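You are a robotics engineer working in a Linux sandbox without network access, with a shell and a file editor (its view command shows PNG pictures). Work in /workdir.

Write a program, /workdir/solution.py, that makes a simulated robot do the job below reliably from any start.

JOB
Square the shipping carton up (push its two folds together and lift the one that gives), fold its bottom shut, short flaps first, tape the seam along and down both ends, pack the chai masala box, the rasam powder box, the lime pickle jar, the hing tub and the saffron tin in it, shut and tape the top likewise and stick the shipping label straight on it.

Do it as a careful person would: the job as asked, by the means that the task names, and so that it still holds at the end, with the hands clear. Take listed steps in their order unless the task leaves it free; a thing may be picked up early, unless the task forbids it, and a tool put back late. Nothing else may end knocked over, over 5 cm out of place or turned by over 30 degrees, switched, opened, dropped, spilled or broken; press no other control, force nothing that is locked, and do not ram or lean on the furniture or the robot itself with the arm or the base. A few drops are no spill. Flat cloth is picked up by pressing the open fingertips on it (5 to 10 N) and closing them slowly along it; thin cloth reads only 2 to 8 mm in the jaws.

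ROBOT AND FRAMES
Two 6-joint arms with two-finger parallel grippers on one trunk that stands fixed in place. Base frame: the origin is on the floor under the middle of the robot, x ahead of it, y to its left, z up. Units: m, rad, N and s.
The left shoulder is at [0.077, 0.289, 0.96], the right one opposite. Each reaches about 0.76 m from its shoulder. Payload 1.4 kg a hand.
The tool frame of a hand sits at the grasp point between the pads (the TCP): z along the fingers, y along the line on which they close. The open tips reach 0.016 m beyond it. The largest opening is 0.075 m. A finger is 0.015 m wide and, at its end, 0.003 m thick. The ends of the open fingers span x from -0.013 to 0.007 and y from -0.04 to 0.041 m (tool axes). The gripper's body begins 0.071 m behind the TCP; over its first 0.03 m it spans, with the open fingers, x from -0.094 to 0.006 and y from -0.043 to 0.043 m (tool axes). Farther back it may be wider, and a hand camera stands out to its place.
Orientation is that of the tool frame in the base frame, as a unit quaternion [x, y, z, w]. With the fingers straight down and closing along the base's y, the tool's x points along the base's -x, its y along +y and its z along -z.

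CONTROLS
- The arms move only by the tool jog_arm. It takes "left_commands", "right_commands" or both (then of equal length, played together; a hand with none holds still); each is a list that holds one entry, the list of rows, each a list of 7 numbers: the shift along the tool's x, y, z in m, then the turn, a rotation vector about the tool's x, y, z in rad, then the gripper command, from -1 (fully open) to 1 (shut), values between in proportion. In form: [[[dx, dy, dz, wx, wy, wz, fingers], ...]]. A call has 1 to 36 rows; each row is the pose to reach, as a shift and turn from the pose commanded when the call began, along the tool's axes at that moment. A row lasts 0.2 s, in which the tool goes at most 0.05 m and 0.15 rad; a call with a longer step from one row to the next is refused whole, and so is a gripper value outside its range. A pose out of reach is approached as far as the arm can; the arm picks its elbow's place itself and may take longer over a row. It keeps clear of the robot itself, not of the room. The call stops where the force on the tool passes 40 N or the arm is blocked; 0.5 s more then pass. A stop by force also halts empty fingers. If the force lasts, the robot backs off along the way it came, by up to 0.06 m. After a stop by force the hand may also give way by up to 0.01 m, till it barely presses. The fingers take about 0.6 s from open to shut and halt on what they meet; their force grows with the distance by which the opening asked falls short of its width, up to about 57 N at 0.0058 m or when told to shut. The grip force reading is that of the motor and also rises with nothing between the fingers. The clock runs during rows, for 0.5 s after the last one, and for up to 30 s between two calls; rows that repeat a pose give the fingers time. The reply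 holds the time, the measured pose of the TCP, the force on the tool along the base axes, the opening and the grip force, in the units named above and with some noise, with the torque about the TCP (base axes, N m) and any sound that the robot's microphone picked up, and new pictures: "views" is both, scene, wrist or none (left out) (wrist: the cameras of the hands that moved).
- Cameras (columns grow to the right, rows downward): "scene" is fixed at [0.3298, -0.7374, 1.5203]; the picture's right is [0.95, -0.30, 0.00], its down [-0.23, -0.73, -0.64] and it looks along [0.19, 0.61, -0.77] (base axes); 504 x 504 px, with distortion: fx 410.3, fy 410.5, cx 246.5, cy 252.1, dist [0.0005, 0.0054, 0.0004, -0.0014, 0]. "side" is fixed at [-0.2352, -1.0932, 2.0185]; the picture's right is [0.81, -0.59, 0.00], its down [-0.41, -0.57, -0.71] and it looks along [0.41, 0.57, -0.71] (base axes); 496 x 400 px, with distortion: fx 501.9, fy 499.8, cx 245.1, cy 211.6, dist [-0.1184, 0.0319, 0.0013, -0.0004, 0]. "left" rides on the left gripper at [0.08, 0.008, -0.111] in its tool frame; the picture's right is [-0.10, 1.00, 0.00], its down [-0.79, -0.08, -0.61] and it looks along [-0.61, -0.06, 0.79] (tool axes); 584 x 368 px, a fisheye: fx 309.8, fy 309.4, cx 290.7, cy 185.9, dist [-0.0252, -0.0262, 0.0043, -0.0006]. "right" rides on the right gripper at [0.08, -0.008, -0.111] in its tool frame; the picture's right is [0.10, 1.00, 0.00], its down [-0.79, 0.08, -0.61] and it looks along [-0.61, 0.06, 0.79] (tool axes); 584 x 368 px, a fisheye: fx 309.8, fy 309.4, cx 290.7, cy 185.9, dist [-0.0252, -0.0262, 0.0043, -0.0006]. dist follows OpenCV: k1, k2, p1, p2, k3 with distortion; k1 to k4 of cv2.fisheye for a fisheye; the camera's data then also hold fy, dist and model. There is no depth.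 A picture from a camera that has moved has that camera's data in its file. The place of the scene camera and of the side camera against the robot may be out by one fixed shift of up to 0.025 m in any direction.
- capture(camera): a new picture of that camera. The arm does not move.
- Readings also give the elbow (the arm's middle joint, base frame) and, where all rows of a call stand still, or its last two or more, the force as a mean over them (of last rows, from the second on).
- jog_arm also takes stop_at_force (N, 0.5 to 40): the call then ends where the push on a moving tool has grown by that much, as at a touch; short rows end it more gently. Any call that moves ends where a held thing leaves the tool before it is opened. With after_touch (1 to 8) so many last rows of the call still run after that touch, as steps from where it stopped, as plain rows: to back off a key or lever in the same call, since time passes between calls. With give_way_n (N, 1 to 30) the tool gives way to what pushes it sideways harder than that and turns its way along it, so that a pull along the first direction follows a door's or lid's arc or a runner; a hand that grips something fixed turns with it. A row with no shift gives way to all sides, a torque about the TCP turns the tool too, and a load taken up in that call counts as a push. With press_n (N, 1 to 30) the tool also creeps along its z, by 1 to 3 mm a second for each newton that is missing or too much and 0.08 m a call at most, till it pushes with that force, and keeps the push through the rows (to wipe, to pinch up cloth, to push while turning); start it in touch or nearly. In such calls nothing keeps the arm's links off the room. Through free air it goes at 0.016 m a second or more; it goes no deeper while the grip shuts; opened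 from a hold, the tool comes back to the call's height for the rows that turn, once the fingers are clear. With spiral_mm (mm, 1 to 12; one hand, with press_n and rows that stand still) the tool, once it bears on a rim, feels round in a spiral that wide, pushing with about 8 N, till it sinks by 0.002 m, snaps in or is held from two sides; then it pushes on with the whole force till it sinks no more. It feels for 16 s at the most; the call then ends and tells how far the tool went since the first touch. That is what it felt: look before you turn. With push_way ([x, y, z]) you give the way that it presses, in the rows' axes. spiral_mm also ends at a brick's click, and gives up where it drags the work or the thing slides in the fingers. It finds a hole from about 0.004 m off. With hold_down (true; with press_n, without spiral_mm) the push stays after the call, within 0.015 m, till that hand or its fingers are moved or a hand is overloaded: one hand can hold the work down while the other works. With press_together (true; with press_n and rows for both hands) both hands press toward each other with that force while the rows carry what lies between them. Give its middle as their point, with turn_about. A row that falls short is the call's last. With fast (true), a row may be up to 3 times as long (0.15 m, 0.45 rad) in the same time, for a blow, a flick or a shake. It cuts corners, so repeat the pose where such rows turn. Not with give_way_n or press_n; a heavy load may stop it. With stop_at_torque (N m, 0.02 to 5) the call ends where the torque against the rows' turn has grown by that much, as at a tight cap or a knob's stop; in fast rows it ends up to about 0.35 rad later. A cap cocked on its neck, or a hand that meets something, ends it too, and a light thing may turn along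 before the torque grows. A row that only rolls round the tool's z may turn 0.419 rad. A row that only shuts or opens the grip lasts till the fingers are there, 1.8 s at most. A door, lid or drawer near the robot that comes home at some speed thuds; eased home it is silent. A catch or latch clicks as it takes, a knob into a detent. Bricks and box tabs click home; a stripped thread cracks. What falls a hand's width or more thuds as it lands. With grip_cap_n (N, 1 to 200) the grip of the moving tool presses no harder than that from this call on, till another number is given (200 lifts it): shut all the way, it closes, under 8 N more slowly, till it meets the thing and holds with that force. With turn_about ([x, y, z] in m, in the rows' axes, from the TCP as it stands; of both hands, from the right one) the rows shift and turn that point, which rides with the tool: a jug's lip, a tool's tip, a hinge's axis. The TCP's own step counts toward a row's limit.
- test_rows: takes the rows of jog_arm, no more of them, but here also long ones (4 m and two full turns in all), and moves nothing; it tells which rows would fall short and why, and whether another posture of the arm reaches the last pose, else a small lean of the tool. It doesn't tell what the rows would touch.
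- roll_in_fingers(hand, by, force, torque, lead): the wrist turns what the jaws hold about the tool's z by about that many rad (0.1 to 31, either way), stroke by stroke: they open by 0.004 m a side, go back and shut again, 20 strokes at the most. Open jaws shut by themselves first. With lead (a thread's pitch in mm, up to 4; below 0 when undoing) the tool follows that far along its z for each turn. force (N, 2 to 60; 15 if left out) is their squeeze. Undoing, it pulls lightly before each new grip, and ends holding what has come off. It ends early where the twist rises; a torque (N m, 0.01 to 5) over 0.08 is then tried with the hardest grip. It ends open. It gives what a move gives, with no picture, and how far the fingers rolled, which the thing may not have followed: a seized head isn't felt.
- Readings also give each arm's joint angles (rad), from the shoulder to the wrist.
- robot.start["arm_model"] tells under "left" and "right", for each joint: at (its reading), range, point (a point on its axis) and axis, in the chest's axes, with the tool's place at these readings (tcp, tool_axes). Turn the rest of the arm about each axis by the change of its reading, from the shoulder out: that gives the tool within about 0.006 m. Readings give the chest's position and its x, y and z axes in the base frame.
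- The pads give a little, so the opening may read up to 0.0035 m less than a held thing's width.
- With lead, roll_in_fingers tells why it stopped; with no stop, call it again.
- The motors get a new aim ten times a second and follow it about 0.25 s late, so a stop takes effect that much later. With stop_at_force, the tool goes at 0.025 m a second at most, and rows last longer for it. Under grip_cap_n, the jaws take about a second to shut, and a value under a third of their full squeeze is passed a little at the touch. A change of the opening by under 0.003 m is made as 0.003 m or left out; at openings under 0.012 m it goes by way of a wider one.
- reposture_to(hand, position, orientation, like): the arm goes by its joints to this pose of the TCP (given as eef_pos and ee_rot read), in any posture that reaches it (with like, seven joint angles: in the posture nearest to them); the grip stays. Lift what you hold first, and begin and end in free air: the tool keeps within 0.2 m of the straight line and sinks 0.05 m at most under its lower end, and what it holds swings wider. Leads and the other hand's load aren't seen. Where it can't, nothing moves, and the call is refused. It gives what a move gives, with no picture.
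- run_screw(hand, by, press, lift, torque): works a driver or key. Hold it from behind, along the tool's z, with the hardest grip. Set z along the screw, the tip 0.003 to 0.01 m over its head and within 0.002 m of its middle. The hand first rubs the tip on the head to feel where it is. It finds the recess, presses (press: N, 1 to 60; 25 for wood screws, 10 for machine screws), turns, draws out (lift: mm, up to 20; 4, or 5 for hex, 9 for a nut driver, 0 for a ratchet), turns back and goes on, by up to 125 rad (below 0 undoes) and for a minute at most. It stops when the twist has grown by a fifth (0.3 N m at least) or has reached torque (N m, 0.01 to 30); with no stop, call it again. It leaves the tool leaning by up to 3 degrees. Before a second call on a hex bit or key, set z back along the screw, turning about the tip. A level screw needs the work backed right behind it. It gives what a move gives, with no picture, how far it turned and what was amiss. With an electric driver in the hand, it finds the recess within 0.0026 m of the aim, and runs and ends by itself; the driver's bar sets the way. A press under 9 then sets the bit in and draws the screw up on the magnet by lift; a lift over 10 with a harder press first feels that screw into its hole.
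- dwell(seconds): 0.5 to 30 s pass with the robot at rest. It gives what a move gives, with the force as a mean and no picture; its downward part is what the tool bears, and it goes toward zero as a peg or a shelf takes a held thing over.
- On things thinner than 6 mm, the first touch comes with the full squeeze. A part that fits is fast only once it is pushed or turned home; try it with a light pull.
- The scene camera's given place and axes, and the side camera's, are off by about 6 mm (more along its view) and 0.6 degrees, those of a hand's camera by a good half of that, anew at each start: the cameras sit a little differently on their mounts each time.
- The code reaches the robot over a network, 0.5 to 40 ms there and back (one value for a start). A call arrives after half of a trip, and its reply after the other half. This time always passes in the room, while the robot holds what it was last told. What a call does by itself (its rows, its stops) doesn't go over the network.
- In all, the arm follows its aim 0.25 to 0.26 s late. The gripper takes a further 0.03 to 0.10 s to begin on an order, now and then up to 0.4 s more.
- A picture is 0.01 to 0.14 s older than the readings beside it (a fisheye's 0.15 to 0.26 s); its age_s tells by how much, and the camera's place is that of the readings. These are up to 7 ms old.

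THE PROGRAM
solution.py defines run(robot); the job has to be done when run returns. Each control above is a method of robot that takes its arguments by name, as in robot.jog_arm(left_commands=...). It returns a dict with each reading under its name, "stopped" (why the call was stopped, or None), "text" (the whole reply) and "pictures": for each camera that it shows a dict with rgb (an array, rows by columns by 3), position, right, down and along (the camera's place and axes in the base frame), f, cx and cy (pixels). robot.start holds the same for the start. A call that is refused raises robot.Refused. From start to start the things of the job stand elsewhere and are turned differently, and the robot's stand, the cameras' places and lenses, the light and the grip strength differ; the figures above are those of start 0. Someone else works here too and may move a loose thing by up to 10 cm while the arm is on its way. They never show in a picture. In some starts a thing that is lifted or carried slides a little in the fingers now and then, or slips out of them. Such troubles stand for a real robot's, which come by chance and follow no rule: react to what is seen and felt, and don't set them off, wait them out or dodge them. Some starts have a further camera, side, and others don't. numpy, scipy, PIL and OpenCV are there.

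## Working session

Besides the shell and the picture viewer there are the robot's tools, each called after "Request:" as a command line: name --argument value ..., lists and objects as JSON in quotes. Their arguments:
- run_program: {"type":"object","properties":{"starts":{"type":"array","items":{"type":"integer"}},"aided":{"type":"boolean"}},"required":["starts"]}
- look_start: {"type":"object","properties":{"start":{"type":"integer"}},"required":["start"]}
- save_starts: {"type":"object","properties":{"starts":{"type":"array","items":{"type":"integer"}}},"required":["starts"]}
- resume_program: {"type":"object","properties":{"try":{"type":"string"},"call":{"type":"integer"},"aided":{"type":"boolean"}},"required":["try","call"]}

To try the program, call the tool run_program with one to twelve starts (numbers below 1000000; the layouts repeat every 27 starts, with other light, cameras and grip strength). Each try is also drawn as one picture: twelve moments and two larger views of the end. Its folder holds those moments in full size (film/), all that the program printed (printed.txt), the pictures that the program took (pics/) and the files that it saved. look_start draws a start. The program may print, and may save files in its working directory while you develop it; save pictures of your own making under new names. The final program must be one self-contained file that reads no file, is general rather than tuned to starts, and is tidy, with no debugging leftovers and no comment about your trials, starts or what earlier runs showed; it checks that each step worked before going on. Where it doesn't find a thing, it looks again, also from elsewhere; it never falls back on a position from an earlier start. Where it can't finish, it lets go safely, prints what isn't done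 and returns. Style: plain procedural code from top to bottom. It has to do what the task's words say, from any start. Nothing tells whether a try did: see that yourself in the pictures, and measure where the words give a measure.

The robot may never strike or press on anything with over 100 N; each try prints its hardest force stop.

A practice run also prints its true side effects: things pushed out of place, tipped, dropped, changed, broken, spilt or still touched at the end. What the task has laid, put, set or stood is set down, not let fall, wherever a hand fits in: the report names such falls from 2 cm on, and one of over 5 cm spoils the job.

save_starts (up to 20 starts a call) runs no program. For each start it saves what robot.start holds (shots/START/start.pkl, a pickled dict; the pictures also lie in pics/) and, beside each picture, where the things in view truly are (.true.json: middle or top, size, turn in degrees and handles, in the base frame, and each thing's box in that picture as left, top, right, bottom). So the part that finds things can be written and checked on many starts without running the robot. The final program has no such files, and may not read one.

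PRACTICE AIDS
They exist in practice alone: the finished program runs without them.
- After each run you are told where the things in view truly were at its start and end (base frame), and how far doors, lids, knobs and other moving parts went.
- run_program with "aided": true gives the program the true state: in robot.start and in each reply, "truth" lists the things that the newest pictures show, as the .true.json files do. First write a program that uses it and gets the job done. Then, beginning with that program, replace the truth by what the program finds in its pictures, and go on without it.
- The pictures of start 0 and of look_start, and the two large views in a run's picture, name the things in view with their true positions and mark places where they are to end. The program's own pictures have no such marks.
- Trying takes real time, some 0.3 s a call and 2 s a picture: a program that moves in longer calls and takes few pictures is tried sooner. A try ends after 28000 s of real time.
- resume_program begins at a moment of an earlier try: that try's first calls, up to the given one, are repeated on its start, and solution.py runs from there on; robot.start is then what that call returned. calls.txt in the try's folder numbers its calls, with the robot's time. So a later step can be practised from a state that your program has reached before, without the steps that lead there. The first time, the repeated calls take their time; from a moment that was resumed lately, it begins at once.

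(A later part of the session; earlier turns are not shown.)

```bash
cd /workdir; cat dev/geo.py dev/motion.py
```

```text
import math
import numpy as np
import cv2
from scipy.spatial.transform import Rotation as Rot

np.set_printoptions(precision=4, suppress=True, linewidth=160)
X, Y, Z = np.eye(3)
deg = math.radians


def V(*a):
    return np.array(a, float)


def unit(v):
    v = np.asarray(v, float)
    return v / np.linalg.norm(v)


def turned(v):
    return cv2.Rodrigues(np.asarray(v, float))[0]


def rot(axis, angle):
    return turned(unit(axis) * angle)


def rotvec(R):
    return Rot.from_matrix(R).as_rotvec()


def frame(z, y=None, x=None):
    z = unit(z)
    if y is None:
        y = np.cross(z, x)
    y = unit(y - z * (z @ y))
    return np.column_stack([np.cross(y, z), y, z])


DOWN = frame(-Z, Y)
LIM = np.array([[-2.583, 3.019], [-1.535, 2.059], [0.035, 3.054], [-1.535, 1.535], [0.035, 3.106], [-2.059, 2.059]])


def ik(hand, p, R):
    s = 1.0 if hand == 'right' else -1.0
    w = p + R @ V(-0.044, 0, -0.1663) - V(0.06, -0.3 * s, 0.96)
    a = math.atan2(w[1], w[0])
    L = rot(Z, -a) @ R
    yaw = math.asin(max(-1, min(1, L[1, 2])))
    pitch = math.atan2(-L[2, 2], L[0, 2])
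    if pitch < -math.pi / 2:
        pitch += 2 * math.pi
    M = (rot(Y, pitch) @ rot(Z, yaw)).T @ L
    roll = math.atan2(M[2, 1], M[1, 1])
    r = math.hypot(w[0], w[1]) - 0.02 - 0.074 * math.cos(pitch)
    h = w[2] + 0.074 * math.sin(pitch)
    l1, l2, d = 0.264, 0.25224, math.hypot(r, h)
    c = (d * d - l1 * l1 - l2 * l2) / (2 * l1 * l2)
    e = math.acos(max(-1, min(1, c)))
    q2 = math.atan2(r, h) - math.atan2(l2 * math.sin(e), l1 + l2 * math.cos(e))
    q3 = e + 0.24017
    q4 = pitch - q2 - (q3 - math.pi / 2)
    q = V(s * a, q2, q3, q4, math.pi / 2 - s * yaw, s * roll)
    margin = min((q - LIM[:, 0]).min(), (LIM[:, 1] - q).min(), e if c < 1 else (l1 + l2 - d) * 10)
    return q, margin


def fk(hand, q, jac=False):
    s = 1.0 if hand == 'right' else -1.0
    p, R = V(0.06, -0.3 * s, 0.96), np.eye(3)
    pts, axes = [], []
    for off, ax, a in ((V(0, 0, 0), s * Z, q[0]), (V(0.02, 0, 0), Y, q[1]), (V(0, 0, 0.264), Y, q[2] - math.pi / 2),
                       (V(0.245, 0, 0.06), Y, q[3]), (V(0.074, 0, 0), -s * Z, q[4] - math.pi / 2), (V(0, 0, 0), s * X, q[5])):
        p = p + R @ off
        pts.append(p)
        axes.append(R @ ax)
        R = R @ rot(ax, a)
    p, R = p + R @ V(0.1663, 0, -0.044), R @ np.column_stack([-Z, Y, X])
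    if jac:
        return p, R, np.hstack([np.cross(axes, p - np.array(pts)), axes]).T, pts
    return p, R




def cam_of(pic):
    """Camera record: place, axes (columns right, down, along) and lens."""
    A = np.column_stack([pic['right'], pic['down'], pic['along']]).astype(float)
    u, _, vt = np.linalg.svd(A)
    return dict(p=np.array(pic['position'], float), R=u @ vt, f=V(pic['f'], pic.get('fy', pic['f'])), c=V(pic['cx'], pic['cy']),
                k=np.array(pic.get('dist', [0] * 5), float), fish=pic.get('model') == 'fisheye', rgb=pic.get('rgb'))


def project(cam, P):
    Q = (np.asarray(P, float) - cam['p']) @ cam['R']
    k = cam['k']
    if cam['fish']:
        r = np.hypot(Q[..., 0], Q[..., 1]) + 1e-12
        t = np.arctan2(r, Q[..., 2])
        u = np.minimum(t, 1.45) ** 2
        xy = Q[..., :2] * (t * (1 + u * (k[0] + u * (k[1] + u * (k[2] + u * k[3])))) / r)[..., None]
    else:
        w = np.maximum(Q[..., 2], 1e-3)
        x, y = Q[..., 0] / w, Q[..., 1] / w
        u = np.minimum(x * x + y * y, 1.5)
        g = 1 + u * (k[0] + u * (k[1] + u * k[4]))
        xy = np.stack([x * g + 2 * k[2] * x * y + k[3] * (u + 2 * x * x), y * g + k[2] * (u + 2 * y * y) + 2 * k[3] * x * y], -1)
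    return xy * cam['f'] + cam['c']


def rays(cam, px):
    xy = (np.asarray(px, float) - cam['c']) / cam['f']
    k = cam['k']
    if cam['fish']:
        r = np.hypot(xy[..., 0], xy[..., 1]) + 1e-12
        t = r.copy()
        for _ in range(8):
            u = np.minimum(t, 1.45) ** 2
            t = r / (1 + u * (k[0] + u * (k[1] + u * (k[2] + u * k[3]))))
        d = np.concatenate([xy * (np.sin(t) / r)[..., None], np.cos(t)[..., None]], -1)
    else:
        x, y = xy[..., 0], xy[..., 1]
        for _ in range(8):
            u = x * x + y * y
            g = 1 + u * (k[0] + u * (k[1] + u * k[4]))
            x, y = (xy[..., 0] - 2 * k[2] * x * y - k[3] * (u + 2 * x * x)) / g, (xy[..., 1] - k[2] * (u + 2 * y * y) - 2 * k[3] * x * y) / g
        d = np.stack([x, y, np.ones_like(x)], -1)
        d /= np.linalg.norm(d, axis=-1, keepdims=True)
    return d @ cam['R'].T


def on_plane(cam, px, z):
    d = rays(cam, px)
    return cam['p'] + d * ((z - cam['p'][2]) / d[..., 2])[..., None]
from geo import *

HANDS = ('left', 'right')
SLACK = V(0.0063, 0.004, 0.009, 0.014, 0.015, 0.017)
SLACK_BY_LOAD = V(0, 0.019, 0.006, 0.009, 0.018, 0)
STIFF = V(80, 80, 80, 10, 10, 10)
BACKLASH = V(0.003, 0.0015, 0.0005, 0.0015, 0.003, 0.004)
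# One arm's unknowns: joint offsets (6), sag (4), shift and turn of its root (6), shift and turn of its camera (6).
ARM_MEAN = np.r_[np.zeros(6), 0.008, 0.0, 0.012, 0.012, np.zeros(12)]
ARM_SPREAD = np.r_[0.012, 0.015, 0.02, 0.04, 0.04, 0.03, 0.008, 0.015, 0.01, 0.01, [0.008] * 3, [0.01] * 3, [0.003] * 3, [0.007] * 3]


class State:
    pass


G = State()
LOG = open('joints.log', 'a')  # dev


def begin(robot):
    G.robot, G.r, G.n = robot, robot.start, 0
    G.cmd, G.q, G.way, G.bias, G.grip, G.arm, G.load, G.mount, G.fixed, G.cast, G.push, G.point, G.held, G.blocks = ({} for _ in range(14))
    for h in HANDS:
        G.arm[h], G.load[h], G.grip[h], G.way[h] = ARM_MEAN.copy(), None, -1.0, np.zeros(6)
        G.point[h], G.held[h] = Z * 0.016, np.zeros((0, 4))
        cam, (p, R) = cam_of(G.r['pictures'][h]), read_pose(h)
        G.mount[h] = (R.T @ (cam['p'] - p), R.T @ cam['R'])
        resync(h)


def read_pose(h):
    return np.array(G.r[h + '_eef_pos'], float), Rot.from_quat(G.r[h + '_ee_rot']).as_matrix()


def weight(h, q):
    """Rough torques of the arm's own weight on its joints."""
    p, R, J, _ = fk(h, q, True)
    F = -Z * 11.8
    t = J.T @ np.r_[F, np.cross(R @ V(-0.04, 0, -0.12), F)]
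    upper, fore = 0.264 * math.sin(q[1]), 0.176 * math.sin(q[1] + q[2] - 0.24)
    return V(0, (t[1] + 19.1 * upper + 12.8 * fore) / 8, (t[2] + 12.8 * fore) / 4, t[3], t[4], 0)


def unseen(h, q, way, arm):
    """What the joints truly stand beyond their readings: offsets, sag and backlash."""
    return arm[:6] + np.r_[0, arm[6:10], 0] * weight(h, q) - BACKLASH * way


def root(h):
    return V(0.06, 0.3 if h == 'left' else -0.3, 0.96)


def place_of(h, q, arm=None):
    arm = G.arm[h] if arm is None else arm
    p, R = fk(h, q)
    B = turned(arm[13:16])
    return root(h) + B @ (p - root(h)) + arm[10:13], B @ R


def solve(h, p, R):
    B = turned(G.arm[h][13:16])
    return ik(h, root(h) + B.T @ (p - G.arm[h][10:13] - root(h)), B.T @ R)


def joints(h):
    q = ik(h, *read_pose(h))[0]
    return q + unseen(h, q, G.way[h], G.arm[h])


def pose(h):
    return place_of(h, joints(h))


def aim(h):
    return place_of(h, G.q[h])


def resync(h):
    G.cmd[h], G.q[h], G.way[h], G.bias[h], G.push[h] = read_pose(h), joints(h), np.zeros(6), np.zeros(6), np.zeros(3)


def eye(h, p, R, arm=None):
    """Place and axes of a hand's camera when the tool stands at p, R."""
    arm = G.arm[h] if arm is None else arm
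    return p + R @ (G.mount[h][0] + arm[16:19]), R @ turned(arm[19:22]) @ G.mount[h][1]


def view(name):
    """The newest picture of a camera, with its calibrated place."""
    cam = cam_of(G.r['pictures'][name])
    if name in HANDS:
        cam['p'], cam['R'] = eye(name, *pose(name))
        cam['q'], cam['way'] = ik(name, *read_pose(name))[0], G.way[name]
    elif name in G.fixed:
        cam['p'], cam['R'] = G.fixed[name]
    cam['name'] = name
    return cam


def lead(h, q, way, push):
    """How far the joints' aims must lead to overcome friction, to bear the load and to push with the fingertips."""
    p, R, J, _ = fk(h, q, True)
    wrench = np.r_[push, np.cross(R @ G.point[h], push)]
    if G.load[h]:
        F = Z * G.load[h][0] * 9.81
        wrench += np.r_[F, np.cross(R @ G.load[h][1], F)]
    torque, own = J.T @ wrench, weight(h, q)
    borne = np.abs(own - torque / V(1, 8, 4, 1, 1, 1))
    return torque / STIFF + (SLACK + SLACK_BY_LOAD * borne) * way - V(0, 0.001, 0.001, 0.002, 0, 0) - V(0, 0.003, 0, 0, 0.01, 0) * own


def between(a, b, t):
    return a[0] + (b[0] - a[0]) * t, a[1] @ turned(rotvec(a[1].T @ b[1]) * t)


def span(a, b, step, turn):
    return max(1, math.ceil(np.linalg.norm(b[0] - a[0]) / step - 1e-6), math.ceil(np.linalg.norm(rotvec(a[1].T @ b[1])) / turn - 1e-6))


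def go(ways, step=0.035, turn=0.12, **kw):
    """ways: {hand: [(p, R[, grip[, push]]), ...]}; the hands pass their way points together."""
    last = {h: (*aim(h), G.grip[h], G.push[h]) for h in ways}
    track = {h: [] for h in ways}
    for i in range(max(len(w) for w in ways.values())):
        nxt = {}
        for h, w in ways.items():
            e = w[min(i, len(w) - 1)]
            nxt[h] = (*e, *last[h][len(e):])
        n = max(span(last[h], nxt[h], step, turn) for h in ways)
        for h in ways:
            for k in range(1, n + 1):
                q, m = solve(h, *between(last[h], nxt[h], k / n))
                if m < 0.03 and k == n:
                    print('   !! reach', h, i, round(m, 3), q.round(2), nxt[h][0])
                track[h].append((q, nxt[h][2], last[h][3] + (nxt[h][3] - last[h][3]) * k / n))
        last = nxt
    return drive(track, **kw)


def drive(track, push=None, **kw):
    """Plays tracks of (joints, grip[, push]), with the aims led by the joints' friction and the sag under load."""
    steps, prev = [], dict(G.cmd)
    way, q0 = dict(G.way), dict(G.q)
    count = len(next(iter(track.values())))
    for i in range(count):
        now = {}
        for h in track:
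            q, g, F = (*track[h][i], G.push[h])[:3]
            if push and h in push:
                F = G.push[h] + (push[h] - G.push[h]) * (i + 1) / count
            way[h] = np.clip(way[h] + (q - q0[h]) / 0.004, -1, 1)
            G.bias[h] = G.bias[h] * np.exp(-np.abs(q - q0[h]) / 0.12 - np.abs(q - q0[h]).max() / 0.5)
            q0[h] = q
            qc = q - unseen(h, q, way[h], G.arm[h]) + G.bias[h] + lead(h, q, way[h], F)
            qc = np.clip(qc, LIM[:, 0] + V(0.01, 0.01, 0.26, 0.01, 0.03, 0.01), LIM[:, 1] - V(0.01, 0.01, 0.01, 0.01, 0.03, 0.01))
            now[h] = (fk(h, qc), g, q, way[h], F)
        n = max(span(prev[h], now[h][0], 0.048, 0.145) for h in track)
        for k in range(1, n + 1):
            steps.append({h: (between(prev[h], now[h][0], k / n), *now[h][1:]) for h in track})
        prev = {h: now[h][0] for h in track}
    views = kw.pop('views', None)
    for i in range(0, len(steps), 36):
        part, args = steps[i:i + 36], {}
        for h in track:
            p0, R0 = G.cmd[h]
            args[h + '_commands'] = [[[*map(float, R0.T @ (s[h][0][0] - p0)), *map(float, rotvec(R0.T @ s[h][0][1])), float(s[h][1])] for s in part]]
        if views and i + 36 >= len(steps):
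            args['views'] = views
        G.r = G.robot.jog_arm(**args, **kw)
        G.n += 1
        for h in track:
            G.cmd[h], G.grip[h], G.q[h], G.way[h], G.push[h] = part[-1][h]
            LOG.write(repr((G.n, h, G.q[h].tolist(), G.way[h].tolist(), ik(h, *G.cmd[h])[0].tolist(), ik(h, *read_pose(h))[0].tolist(), G.push[h].tolist(), bool(G.load[h]), G.r[h + '_force'])) + '\n'); LOG.flush()  # dev
        if G.r['stopped'] or 'out of reach' in G.r['text']:
            print('   stopped:', G.r['stopped'], [l for l in G.r['text'].split('\n') if 'out of reach' in l])
            if G.r['stopped']:
                for h in HANDS:
                    resync(h)
                break
        known = ('stops so far', 't:', 'left_', 'right_', 'chest', 'left joints', 'right joints')
        extra = [l for l in G.r['text'].split('\n') if not l.startswith(known)]
        if extra:
            print('   note', G.n, extra)
    return G.r


def settle(*hands, tries=2, tol=0.002):
    """Nudges the joints until the readings agree with the aims."""
    for _ in range(tries):
        track = {}
        for h in hands:
            e = G.q[h] - joints(h)
            a, b = aim(h), pose(h)
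            if np.linalg.norm(a[0] - b[0]) < tol and np.abs(e).max() < 0.012:
                continue
            big = np.abs(e) > V(0.0015, 0.0015, 0.002, 0.003, 0.004, 0.008)
            same = big & (np.sign(e) == np.sign(G.way[h]))
            G.bias[h] = G.bias[h] + np.where(same, e, 0.5 * e * big)
            G.way[h] = np.where(big & ~same, np.sign(e), G.way[h])
            track[h] = [(G.q[h], G.grip[h])] * 2
        if not track:
            break
        drive(track)


def move(h, p=None, R=None, g=None, **kw):
    a = aim(h)
    return go({h: [(a[0] if p is None else p, a[1] if R is None else R, G.grip[h] if g is None else g)]}, **kw)


def shift(h, d, **kw):
    return move(h, aim(h)[0] + np.asarray(d, float), **kw)


def fingers(h, g, **kw):
    return drive({h: [(G.q[h], g)] * 2}, **kw)


def bear(push, rows=3, **kw):
    """Stays in place while the hands' pushes change to {hand: force}."""
    return drive({h: [(G.q[h], G.grip[h])] * rows for h in push}, push, **kw)


def snap(name):
    G.n += 1
    G.r = {**G.r, **G.robot.capture(camera=name)}
    return view(name)


def dwell(t):
    G.n += 1
    G.r = G.robot.dwell(seconds=t)


def lean(heading, tilt, roll=0.0):
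    """Tool axes: fingers tilted from straight down toward a heading, then rolled (degrees)."""
    return rot(Z, deg(heading)) @ rot(Y, -deg(tilt)) @ DOWN @ rot(Z, deg(roll))


def heading(h, p):
    return math.degrees(math.atan2(p[1] - (0.3 if h == 'left' else -0.3), p[0] - 0.06))


def tip(p, R, *g):
    return (np.asarray(p, float) - R[:, 2] * 0.016, R, *g)


def swing(goals, grip=None, rate=0.11, hold=0, **kw):
    """Goes by the joints to {hand: (p, R)}."""
    end = {h: solve(h, *g[:2])[0] for h, g in goals.items()}
    n = 1 + int(max(np.abs(end[h] - G.q[h]).max() for h in end) / rate)
    return drive({h: [(G.q[h] + (end[h] - G.q[h]) * min(1, i / n), G.grip[h] if grip is None else grip) for i in range(1, n + hold + 1)] for h in end}, **kw)
```

```bash
cd /workdir; cat dev/space.py dev/taping.py dev/gunlib.py dev/dbg.py
```

```text
from motion import *

TABLE = 0.74
# Balls (x, y, z, radius in the tool's frame) that make up a finger, and the rest of the hand.
FINGER = np.array([(.003, .001, .012, .004), (-.009, .001, .012, .004), (.002, .003, -.008, .005), (-.018, .003, -.008, .005),
                   (0, .007, -.032, .008), (-.017, .007, -.032, .008), (-.034, .007, -.032, .008),
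                   (-.004, .011, -.058, .011), (-.028, .011, -.058, .011), (-.052, .011, -.058, .011), (-.08, .011, -.07, .012)])
PALM = np.array([(x, y, -.09, .02) for x in (-.014, -.044, -.074) for y in (-.026, 0, .026)] +
                [(-.044, 0, -.125, .034), (-.044, 0, -.166, .04), (.02, 0, -.14, .01), (.052, 0, -.128, .01), (.085, 0, -.116, .019)])


def balls(h, q, width=None):
    """Centres and radii of balls that cover an arm and what it holds; the first 22 are the fingers."""
    width = 0.0375 * (1 - G.grip[h]) if width is None else width
    p, R, J, at = fk(h, q, True)
    finger = FINGER + V(0, width / 2, 0, 0)
    hand = np.vstack([finger, finger * V(1, -1, 1, 1), PALM, G.held[h]])
    up = J[3:, 4] * (1 if h == 'left' else -1)
    arm = [(*(at[4] + up * .05), .035), (*at[3], .042), (*at[2], .052)]
    arm += [(*(at[2] + (at[3] - at[2]) * t), .042) for t in (.2, .4, .6, .8)]
    arm = np.array(arm)
    P = np.vstack([p + hand[:, :3] @ R.T, arm[:, :3]])
    return root(h) + (P - root(h)) @ turned(G.arm[h][13:16]).T + G.arm[h][10:13], np.r_[hand[:, 3], arm[:, 3]]


def block(centre, yaw, size):
    return np.asarray(centre, float), rot(Z, yaw), np.asarray(size, float) / 2


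def gaps(P, r, blocks):
    """Each ball's distance from the nearest block."""
    best = np.full(len(P), 1.0)
    for c, A, half in blocks:
        d = np.abs((P - c) @ A) - half
        best = np.minimum(best, np.linalg.norm(np.maximum(d, 0), axis=1) + np.minimum(d.max(1), 0))
    return best - r


def other(h):
    return HANDS[1 - HANDS.index(h)]


def room(h, q, skip=(), width=None, mate=None, first=0):
    """An arm's distance from the things that are known, and from the other arm's balls."""
    P, r = (a[first:] for a in balls(h, q, width))
    gap = gaps(P, r, [b for name, b in G.blocks.items() if name not in skip]).min()
    if mate is not None:
        gap = min(gap, (np.linalg.norm(P[:, None] - mate[0], axis=2) - r[:, None] - mate[1]).min())
    return gap


def rate(h, poses, skip=(), width=None, mate=None, first=0):
    """The least joint margin and the least room over some poses of a hand."""
    solved = [solve(h, *e[:2]) for e in poses]
    margin = min(m for q, m in solved)
    return margin, min(room(h, q, skip, width, mate, first) for q, m in solved) if margin > 0 else -1.0


def strides(way, pace):
    out = []
    for a, b in zip(way, way[1:]):
        n = 1 + int(np.abs(b - a).max() / pace)
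        out += [a + (b - a) * i / n for i in range(1, n + 1)]
    return out


def route(h, goal, width, mate):
    """Joint way points to a goal that keep clear of everything; the roomiest that was found."""
    start = G.q[h]
    ends = [(q, room(h, q, (), width, mate)) for q in (start, goal)]

    def lack(way, worst):
        most = 0.0
        steps = strides(way, 0.07)
        for q in steps[1::3] + steps[::3] + steps[2::3]:
            need = min(0.03, *(gap - 0.003 + 0.04 * np.abs(q - e).max() for e, gap in ends))
            most = max(most, need - room(h, q, (), width, mate))
            if most >= worst:
                break
        return most

    best = (lack([start, goal], 9), [start, goal])
    rng = np.random.default_rng(0)
    for i in range(250):
        if best[0] <= 0:
            break
        spread, vias = 0.03 + i * 0.001, []
        for t in ((0.5,), (0.0, 1.0), (0.2, 0.8))[i % 3]:
            p, R = place_of(h, start + (goal - start) * t)
            d = rng.normal(0, spread, 3) * V(0.6, 0.6, 0.7)
            p = p + V(d[0], d[1], abs(d[2]) + spread / 2) - R[:, 2] * spread * rng.random()
            vias += [q for q, m in (solve(h, p, between((p, R), (p, lean(heading(h, p), 45)), k)[1]) for k in (0, 0.15, 0.3, 0.6)) if m > 0.05][:1]
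        way = [start, *vias, goal]
        best = min(best, (lack(way, best[0]), way), key=lambda e: e[0])
    if best[0] > 0:
        print('   !! route', h, round(best[0], 3), [round(e[1], 3) for e in ends])
    return best[1]


def travel(goals, grip=None, pace=0.11, hold=1, **kw):
    """Takes the hands by their joints to {hand: (p, R)}, round what is in the way."""
    end = {h: solve(h, *g[:2])[0] for h, g in goals.items()}
    grips = {h: G.grip[h] if grip is None else grip for h in end}
    width = {h: 0.0375 * (1 - min(grips[h], G.grip[h])) for h in end}
    if len(end) == 2:
        ways = {h: strides(route(h, end[h], width[h], None), pace) for h in end}
        n = max(map(len, ways.values()))
        ways = {h: [w[min(i, len(w) - 1)] for i in range(n + hold)] for h, w in ways.items()}
        apart = [room('left', a, G.blocks, width['left'], balls('right', b, width['right'])) for a, b in zip(ways['left'], ways['right'])]
        if min(apart) > min(0.04, apart[0] - 0.005, apart[-1] - 0.005):
            return drive({h: [(q, grips[h]) for q in ways[h]] for h in end}, **kw)
    for h in sorted(end, key=lambda h: -room(h, end[h], G.blocks, width[h], balls(other(h), G.q[other(h)]))):
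        way = strides(route(h, end[h], width[h], balls(other(h), G.q[other(h)])), pace)
        drive({h: [(q, grips[h]) for q in way + way[-1:] * hold]}, **kw)
    return G.r
from folding import *
class Seam:
    def __init__(s,c,psi): s.c,s.psi,s.A=c,psi,rot(Z,psi)
    def roller(s,u,z,pitch,along=0.0,down=0.0,v=0.0):
        return (*on(gun(s.c+s.A@V(v,u,z),s.A@Y,pitch),G.g),1.0,s.A@V(0,along,-down))
    def stop(s,gap=0.0,F=0.0,up=0.0):
        return (*tip(s.c+s.A@V(0,.124+gap,-.04+up),s.A@lean(-90,62)),-1.0,-s.A@Y*F)
    def where(s):
        p,R=pose('right'); return s.A.T@(p+R@G.point['right']-s.c)
def roll(S,L,tag,step=.008,**kw):
    go({'right':L},step=step,turn=.08,**kw); print(f'[{G.n}]',tag,(S.where()*1000).round(0),G.r['right_force']); return 'rip' in G.r['text']
def tack(S):
    at=S.roller
    go({'right':[at(-.16,.05,85),at(-.10,.04,85)]},step=.02); settle('right')
    roll(S,[at(-.10,.014,85),at(-.10,.014,85,0,5),at(-.10,.014,85,0,10),at(-.10,.014,85,0,10),at(-.01,.014,100,2,10)],'tack',views='scene')
    roll(S,[at(-.01,.014,135,0,7),at(-.01,.018,150,0,7),at(-.01,.018,150,0,7)],'cut')
    roll(S,[at(-.01,.02,150),at(-.02,.05,140),at(-.1,.06,100),at(-.17,.04,85)],'off',.02,views='scene')
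def turn_box(S,goal,gpsi):
    set_tube(S.c,S.psi,0,left=90,right=90,far=90,near=90)
    travel({'left':S.stop(.03),'right':S.roller(-.165,-.055,85)},pace=.08); fingers('left',-1)
    go({'left':[S.stop(),S.stop(0,2)],'right':[S.roller(-.134,-.055,85),S.roller(-.134,-.055,85,2)]},step=.008)
    L=[Seam(S.c+(V(*goal,S.c[2])-S.c)*k,S.psi+(gpsi-S.psi)*k) for k in np.linspace(.2,1,5)]
    do({'left':[s.stop(0,2) for s in L],'right':[s.roller(-.134,-.055,85,2) for s in L]},'turned',.012,turn=.07)
    c,psi,_=tube(); print(c,math.degrees(psi)); return Seam(c,psi)
def strip(S):
    at=S.roller; set_tube(S.c,S.psi,0,left=90,right=90,far=90,near=90)
    go({'right':[at(-.15,-.06,85)]*2},step=.01); settle('right')
    go({'left':[S.stop(),S.stop(0,3),S.stop(0,6),S.stop(0,6)],'right':[at(-.134,-.06,85),at(-.134,-.06,85,3.5),at(-.134,-.06,85,7),at(-.134,-.06,85,7)]},step=.008)
    roll(S,[at(-.134,-.06,85,7),at(-.134,-.012,85,7,-1)],'wall',views='scene'); angles()
    go({'left':[S.stop(0,3),S.stop()],'right':[at(-.134,-.01,85,3),at(-.135,-.005,85)]},step=.008)
    roll(S,[at(-.135,.02,85),at(-.11,.02,85),at(-.11,.014,85,0,5),at(-.11,.014,85,0,10),at(-.05,.014,80,2,10)],'corner',views='scene')
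    a=S.stop(.04,0,.08); go({'left':[S.stop(.03),a]},step=.02)
    pr=lambda z,F=0: (*tip(S.c+S.A@V(.025,.02,z),lean(-110,72)),.8,-Z*F)
    w=pr(.05); travel({'left':(w[0]+S.A@V(.06,0,0),w[1])},grip=.8)
    roll(S,[at(.03,.014,65,2,10)],'top'); roll(S,[at(.108,.014,44,2,10)],'top',views='scene')
    go({'left':[pr(.04),pr(.003),pr(.003,6),pr(.003,12)]},step=.02); report('left')
    roll(S,[at(.11,.014,42,0,4),at(.113,.02,42),at(.14,.015,40),at(.14,-.01,40),at(.134,-.012,40,-3.5),at(.134,-.012,40,-7),at(.134,-.06,40,-7,1)],'down',views='scene'); angles()
    roll(S,[at(.134,-.06,50,-5),at(.138,-.06,60,-5),at(.138,-.06,60,-5)],'cut',views='scene'); angles()
    roll(S,[at(.14,-.06,60),at(.17,-.05,65),at(.17,.05,75)],'off',.015)
    go({'left':[pr(.003,5),pr(.004),pr(.05)]},step=.02); travel({'left':(V(.42,.2,1.0),lean(-30,45))},grip=-1.0)
    roll(S,[at(0,.08,85),at(-.17,.05,85)],'back',.02,views='both'); snap('left')
from dbg import *
ROLLER=V(.1415,-.0505,0)
def grasp(gx,t,flip):
    R=rot(Y,-deg(t))@DOWN
    if flip: R=R@rot(Z,math.pi)
    return V(gx,-.019,-.003),R
def gun(p,s,psi):
    a=deg(psi); gx=-math.cos(a)*s-math.sin(a)*Z; gy=-math.sin(a)*s+math.cos(a)*Z
    R=np.column_stack([gx,gy,np.cross(gx,gy)]); return p-R@ROLLER,R
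def on(o,g,d=0*Z): return o[0]+o[1]@g[0]+d, o[1]@g[1]
def gunrep(tag):
    t=things().get('red tape gun'); print('   gun',tag,t and {k:t[k] for k in t if k not in('name','box')})
    for n,t in things().items():
        if 'tape' in n and n!='red tape gun': print('   ',t)
from calib import *
import pickle, os, glob
def report(h, tag=''):
    p, R = pose(h); a=aim(h)
    print(f'[{G.n} {G.r.get("t",0):.0f}s]', tag, h[0], 'p', p.round(3), 'err', ((p - a[0]) * 1000).round(0), 'rot', np.degrees(rotvec(R @ a[1].T)).round(1),
          'F', G.r[h + '_force'], 'w', G.r[h + '_width'], G.r[h + '_grasp_force'])
def things():
    t=G.r.get('truth') or []
    if isinstance(t,dict): t=t.get('things',t)
    return {x['name']:x for x in t}
def angles(tag='',names=('shipping carton',)):
    T=things()
    print(f'[{G.n} {G.r.get("t",0):.0f}s]',tag, ' '.join(f"{n[16:].replace(' flap','').replace('bottom','B').replace('top','T')}={t['now']:.0f}" for n,t in sorted(T.items()) if 'now' in t),
          *[f"{n[-6:]}:{t.get('centre')} yaw {t.get('yaw')} tilt {t.get('tilt')}" for n,t in T.items() if n in names])
def ckpt(name):
    d={k:v for k,v in G.__dict__.items() if k not in('robot',)}
    pickle.dump(d,open(f'ck_{name}.pkl','wb')); print('== ckpt',name,'call',G.n)
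def restore(robot,run,name):
    d=pickle.load(open(glob.glob(f'/workdir/runs/{run}/ck_{name}.pkl')[0],'rb'))
    G.push={h:np.zeros(3) for h in HANDS}; G.point={h:Z*.016 for h in HANDS}; G.held={h:np.zeros((0,4)) for h in HANDS}; G.blocks={}; G.__dict__.update(d); G.robot=robot
    if int(run[:3])<36: G.bias={h:np.zeros(6) for h in HANDS}
    if robot and 'left_eef_pos' not in G.r: dwell(0.5)
def peek(h, target, campos, up=12, zmin=0.775):
    """tool pose with the camera at campos and the target a little above the picture's middle"""
    best=None
    for r in range(0,360,10):
        d=unit(np.asarray(target)-campos); C=frame(d,Y if abs(d[1])<.9 else X)@rot(Z,deg(r))@rot(X,-deg(up))
        R=C@G.mount[h][1].T; p=campos-R@G.mount[h][0]
        q,m=solve(h,p,R)
        low=min((p+R@V(*c))[2]-rr for c,rr in (((0,0,.016),.005),((-.044,0,-.095),.05),((.083,0,-.118),.022),((-.044,0,-.166),.045)))
        s=min(m,0.3)-0.05*np.abs(q-G.q[h]).max()
        if low>zmin and m>.03 and (best is None or s>best[0]): best=(s,p,R)
    if best is None: print('no peek',campos)
    return best and best[1:]
def world5():
    B=G.blocks
    B['table']=block((.6,-.2,.70),0,(.66,1.25,.08)); B['wall']=block((.5,.48,1),0,(2,.1,2)); B['stand']=block((0,0,.83),0,(.26,.9,.1))
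    B['poster']=block((.8,-.3,.9),0,(.2,.42,.32)); B['feeder']=block((.62,.14,.778),0,(.14,.12,.076)); B['gun']=block((.487,-.526,.769),deg(10),(.307,.125,.058))
    for n,c,s in (('chai',(.479,.19),(.06,.06,.075)),('rasam',(.322,.137),(.06,.04,.075)),('jar',(.588,.282),(.052,.052,.07)),('hing',(.658,.027),(.04,.04,.062)),('saf',(.469,.352),(.046,.046,.036))):
        B[n]=block((*c,TABLE+s[2]/2),0,s)
```

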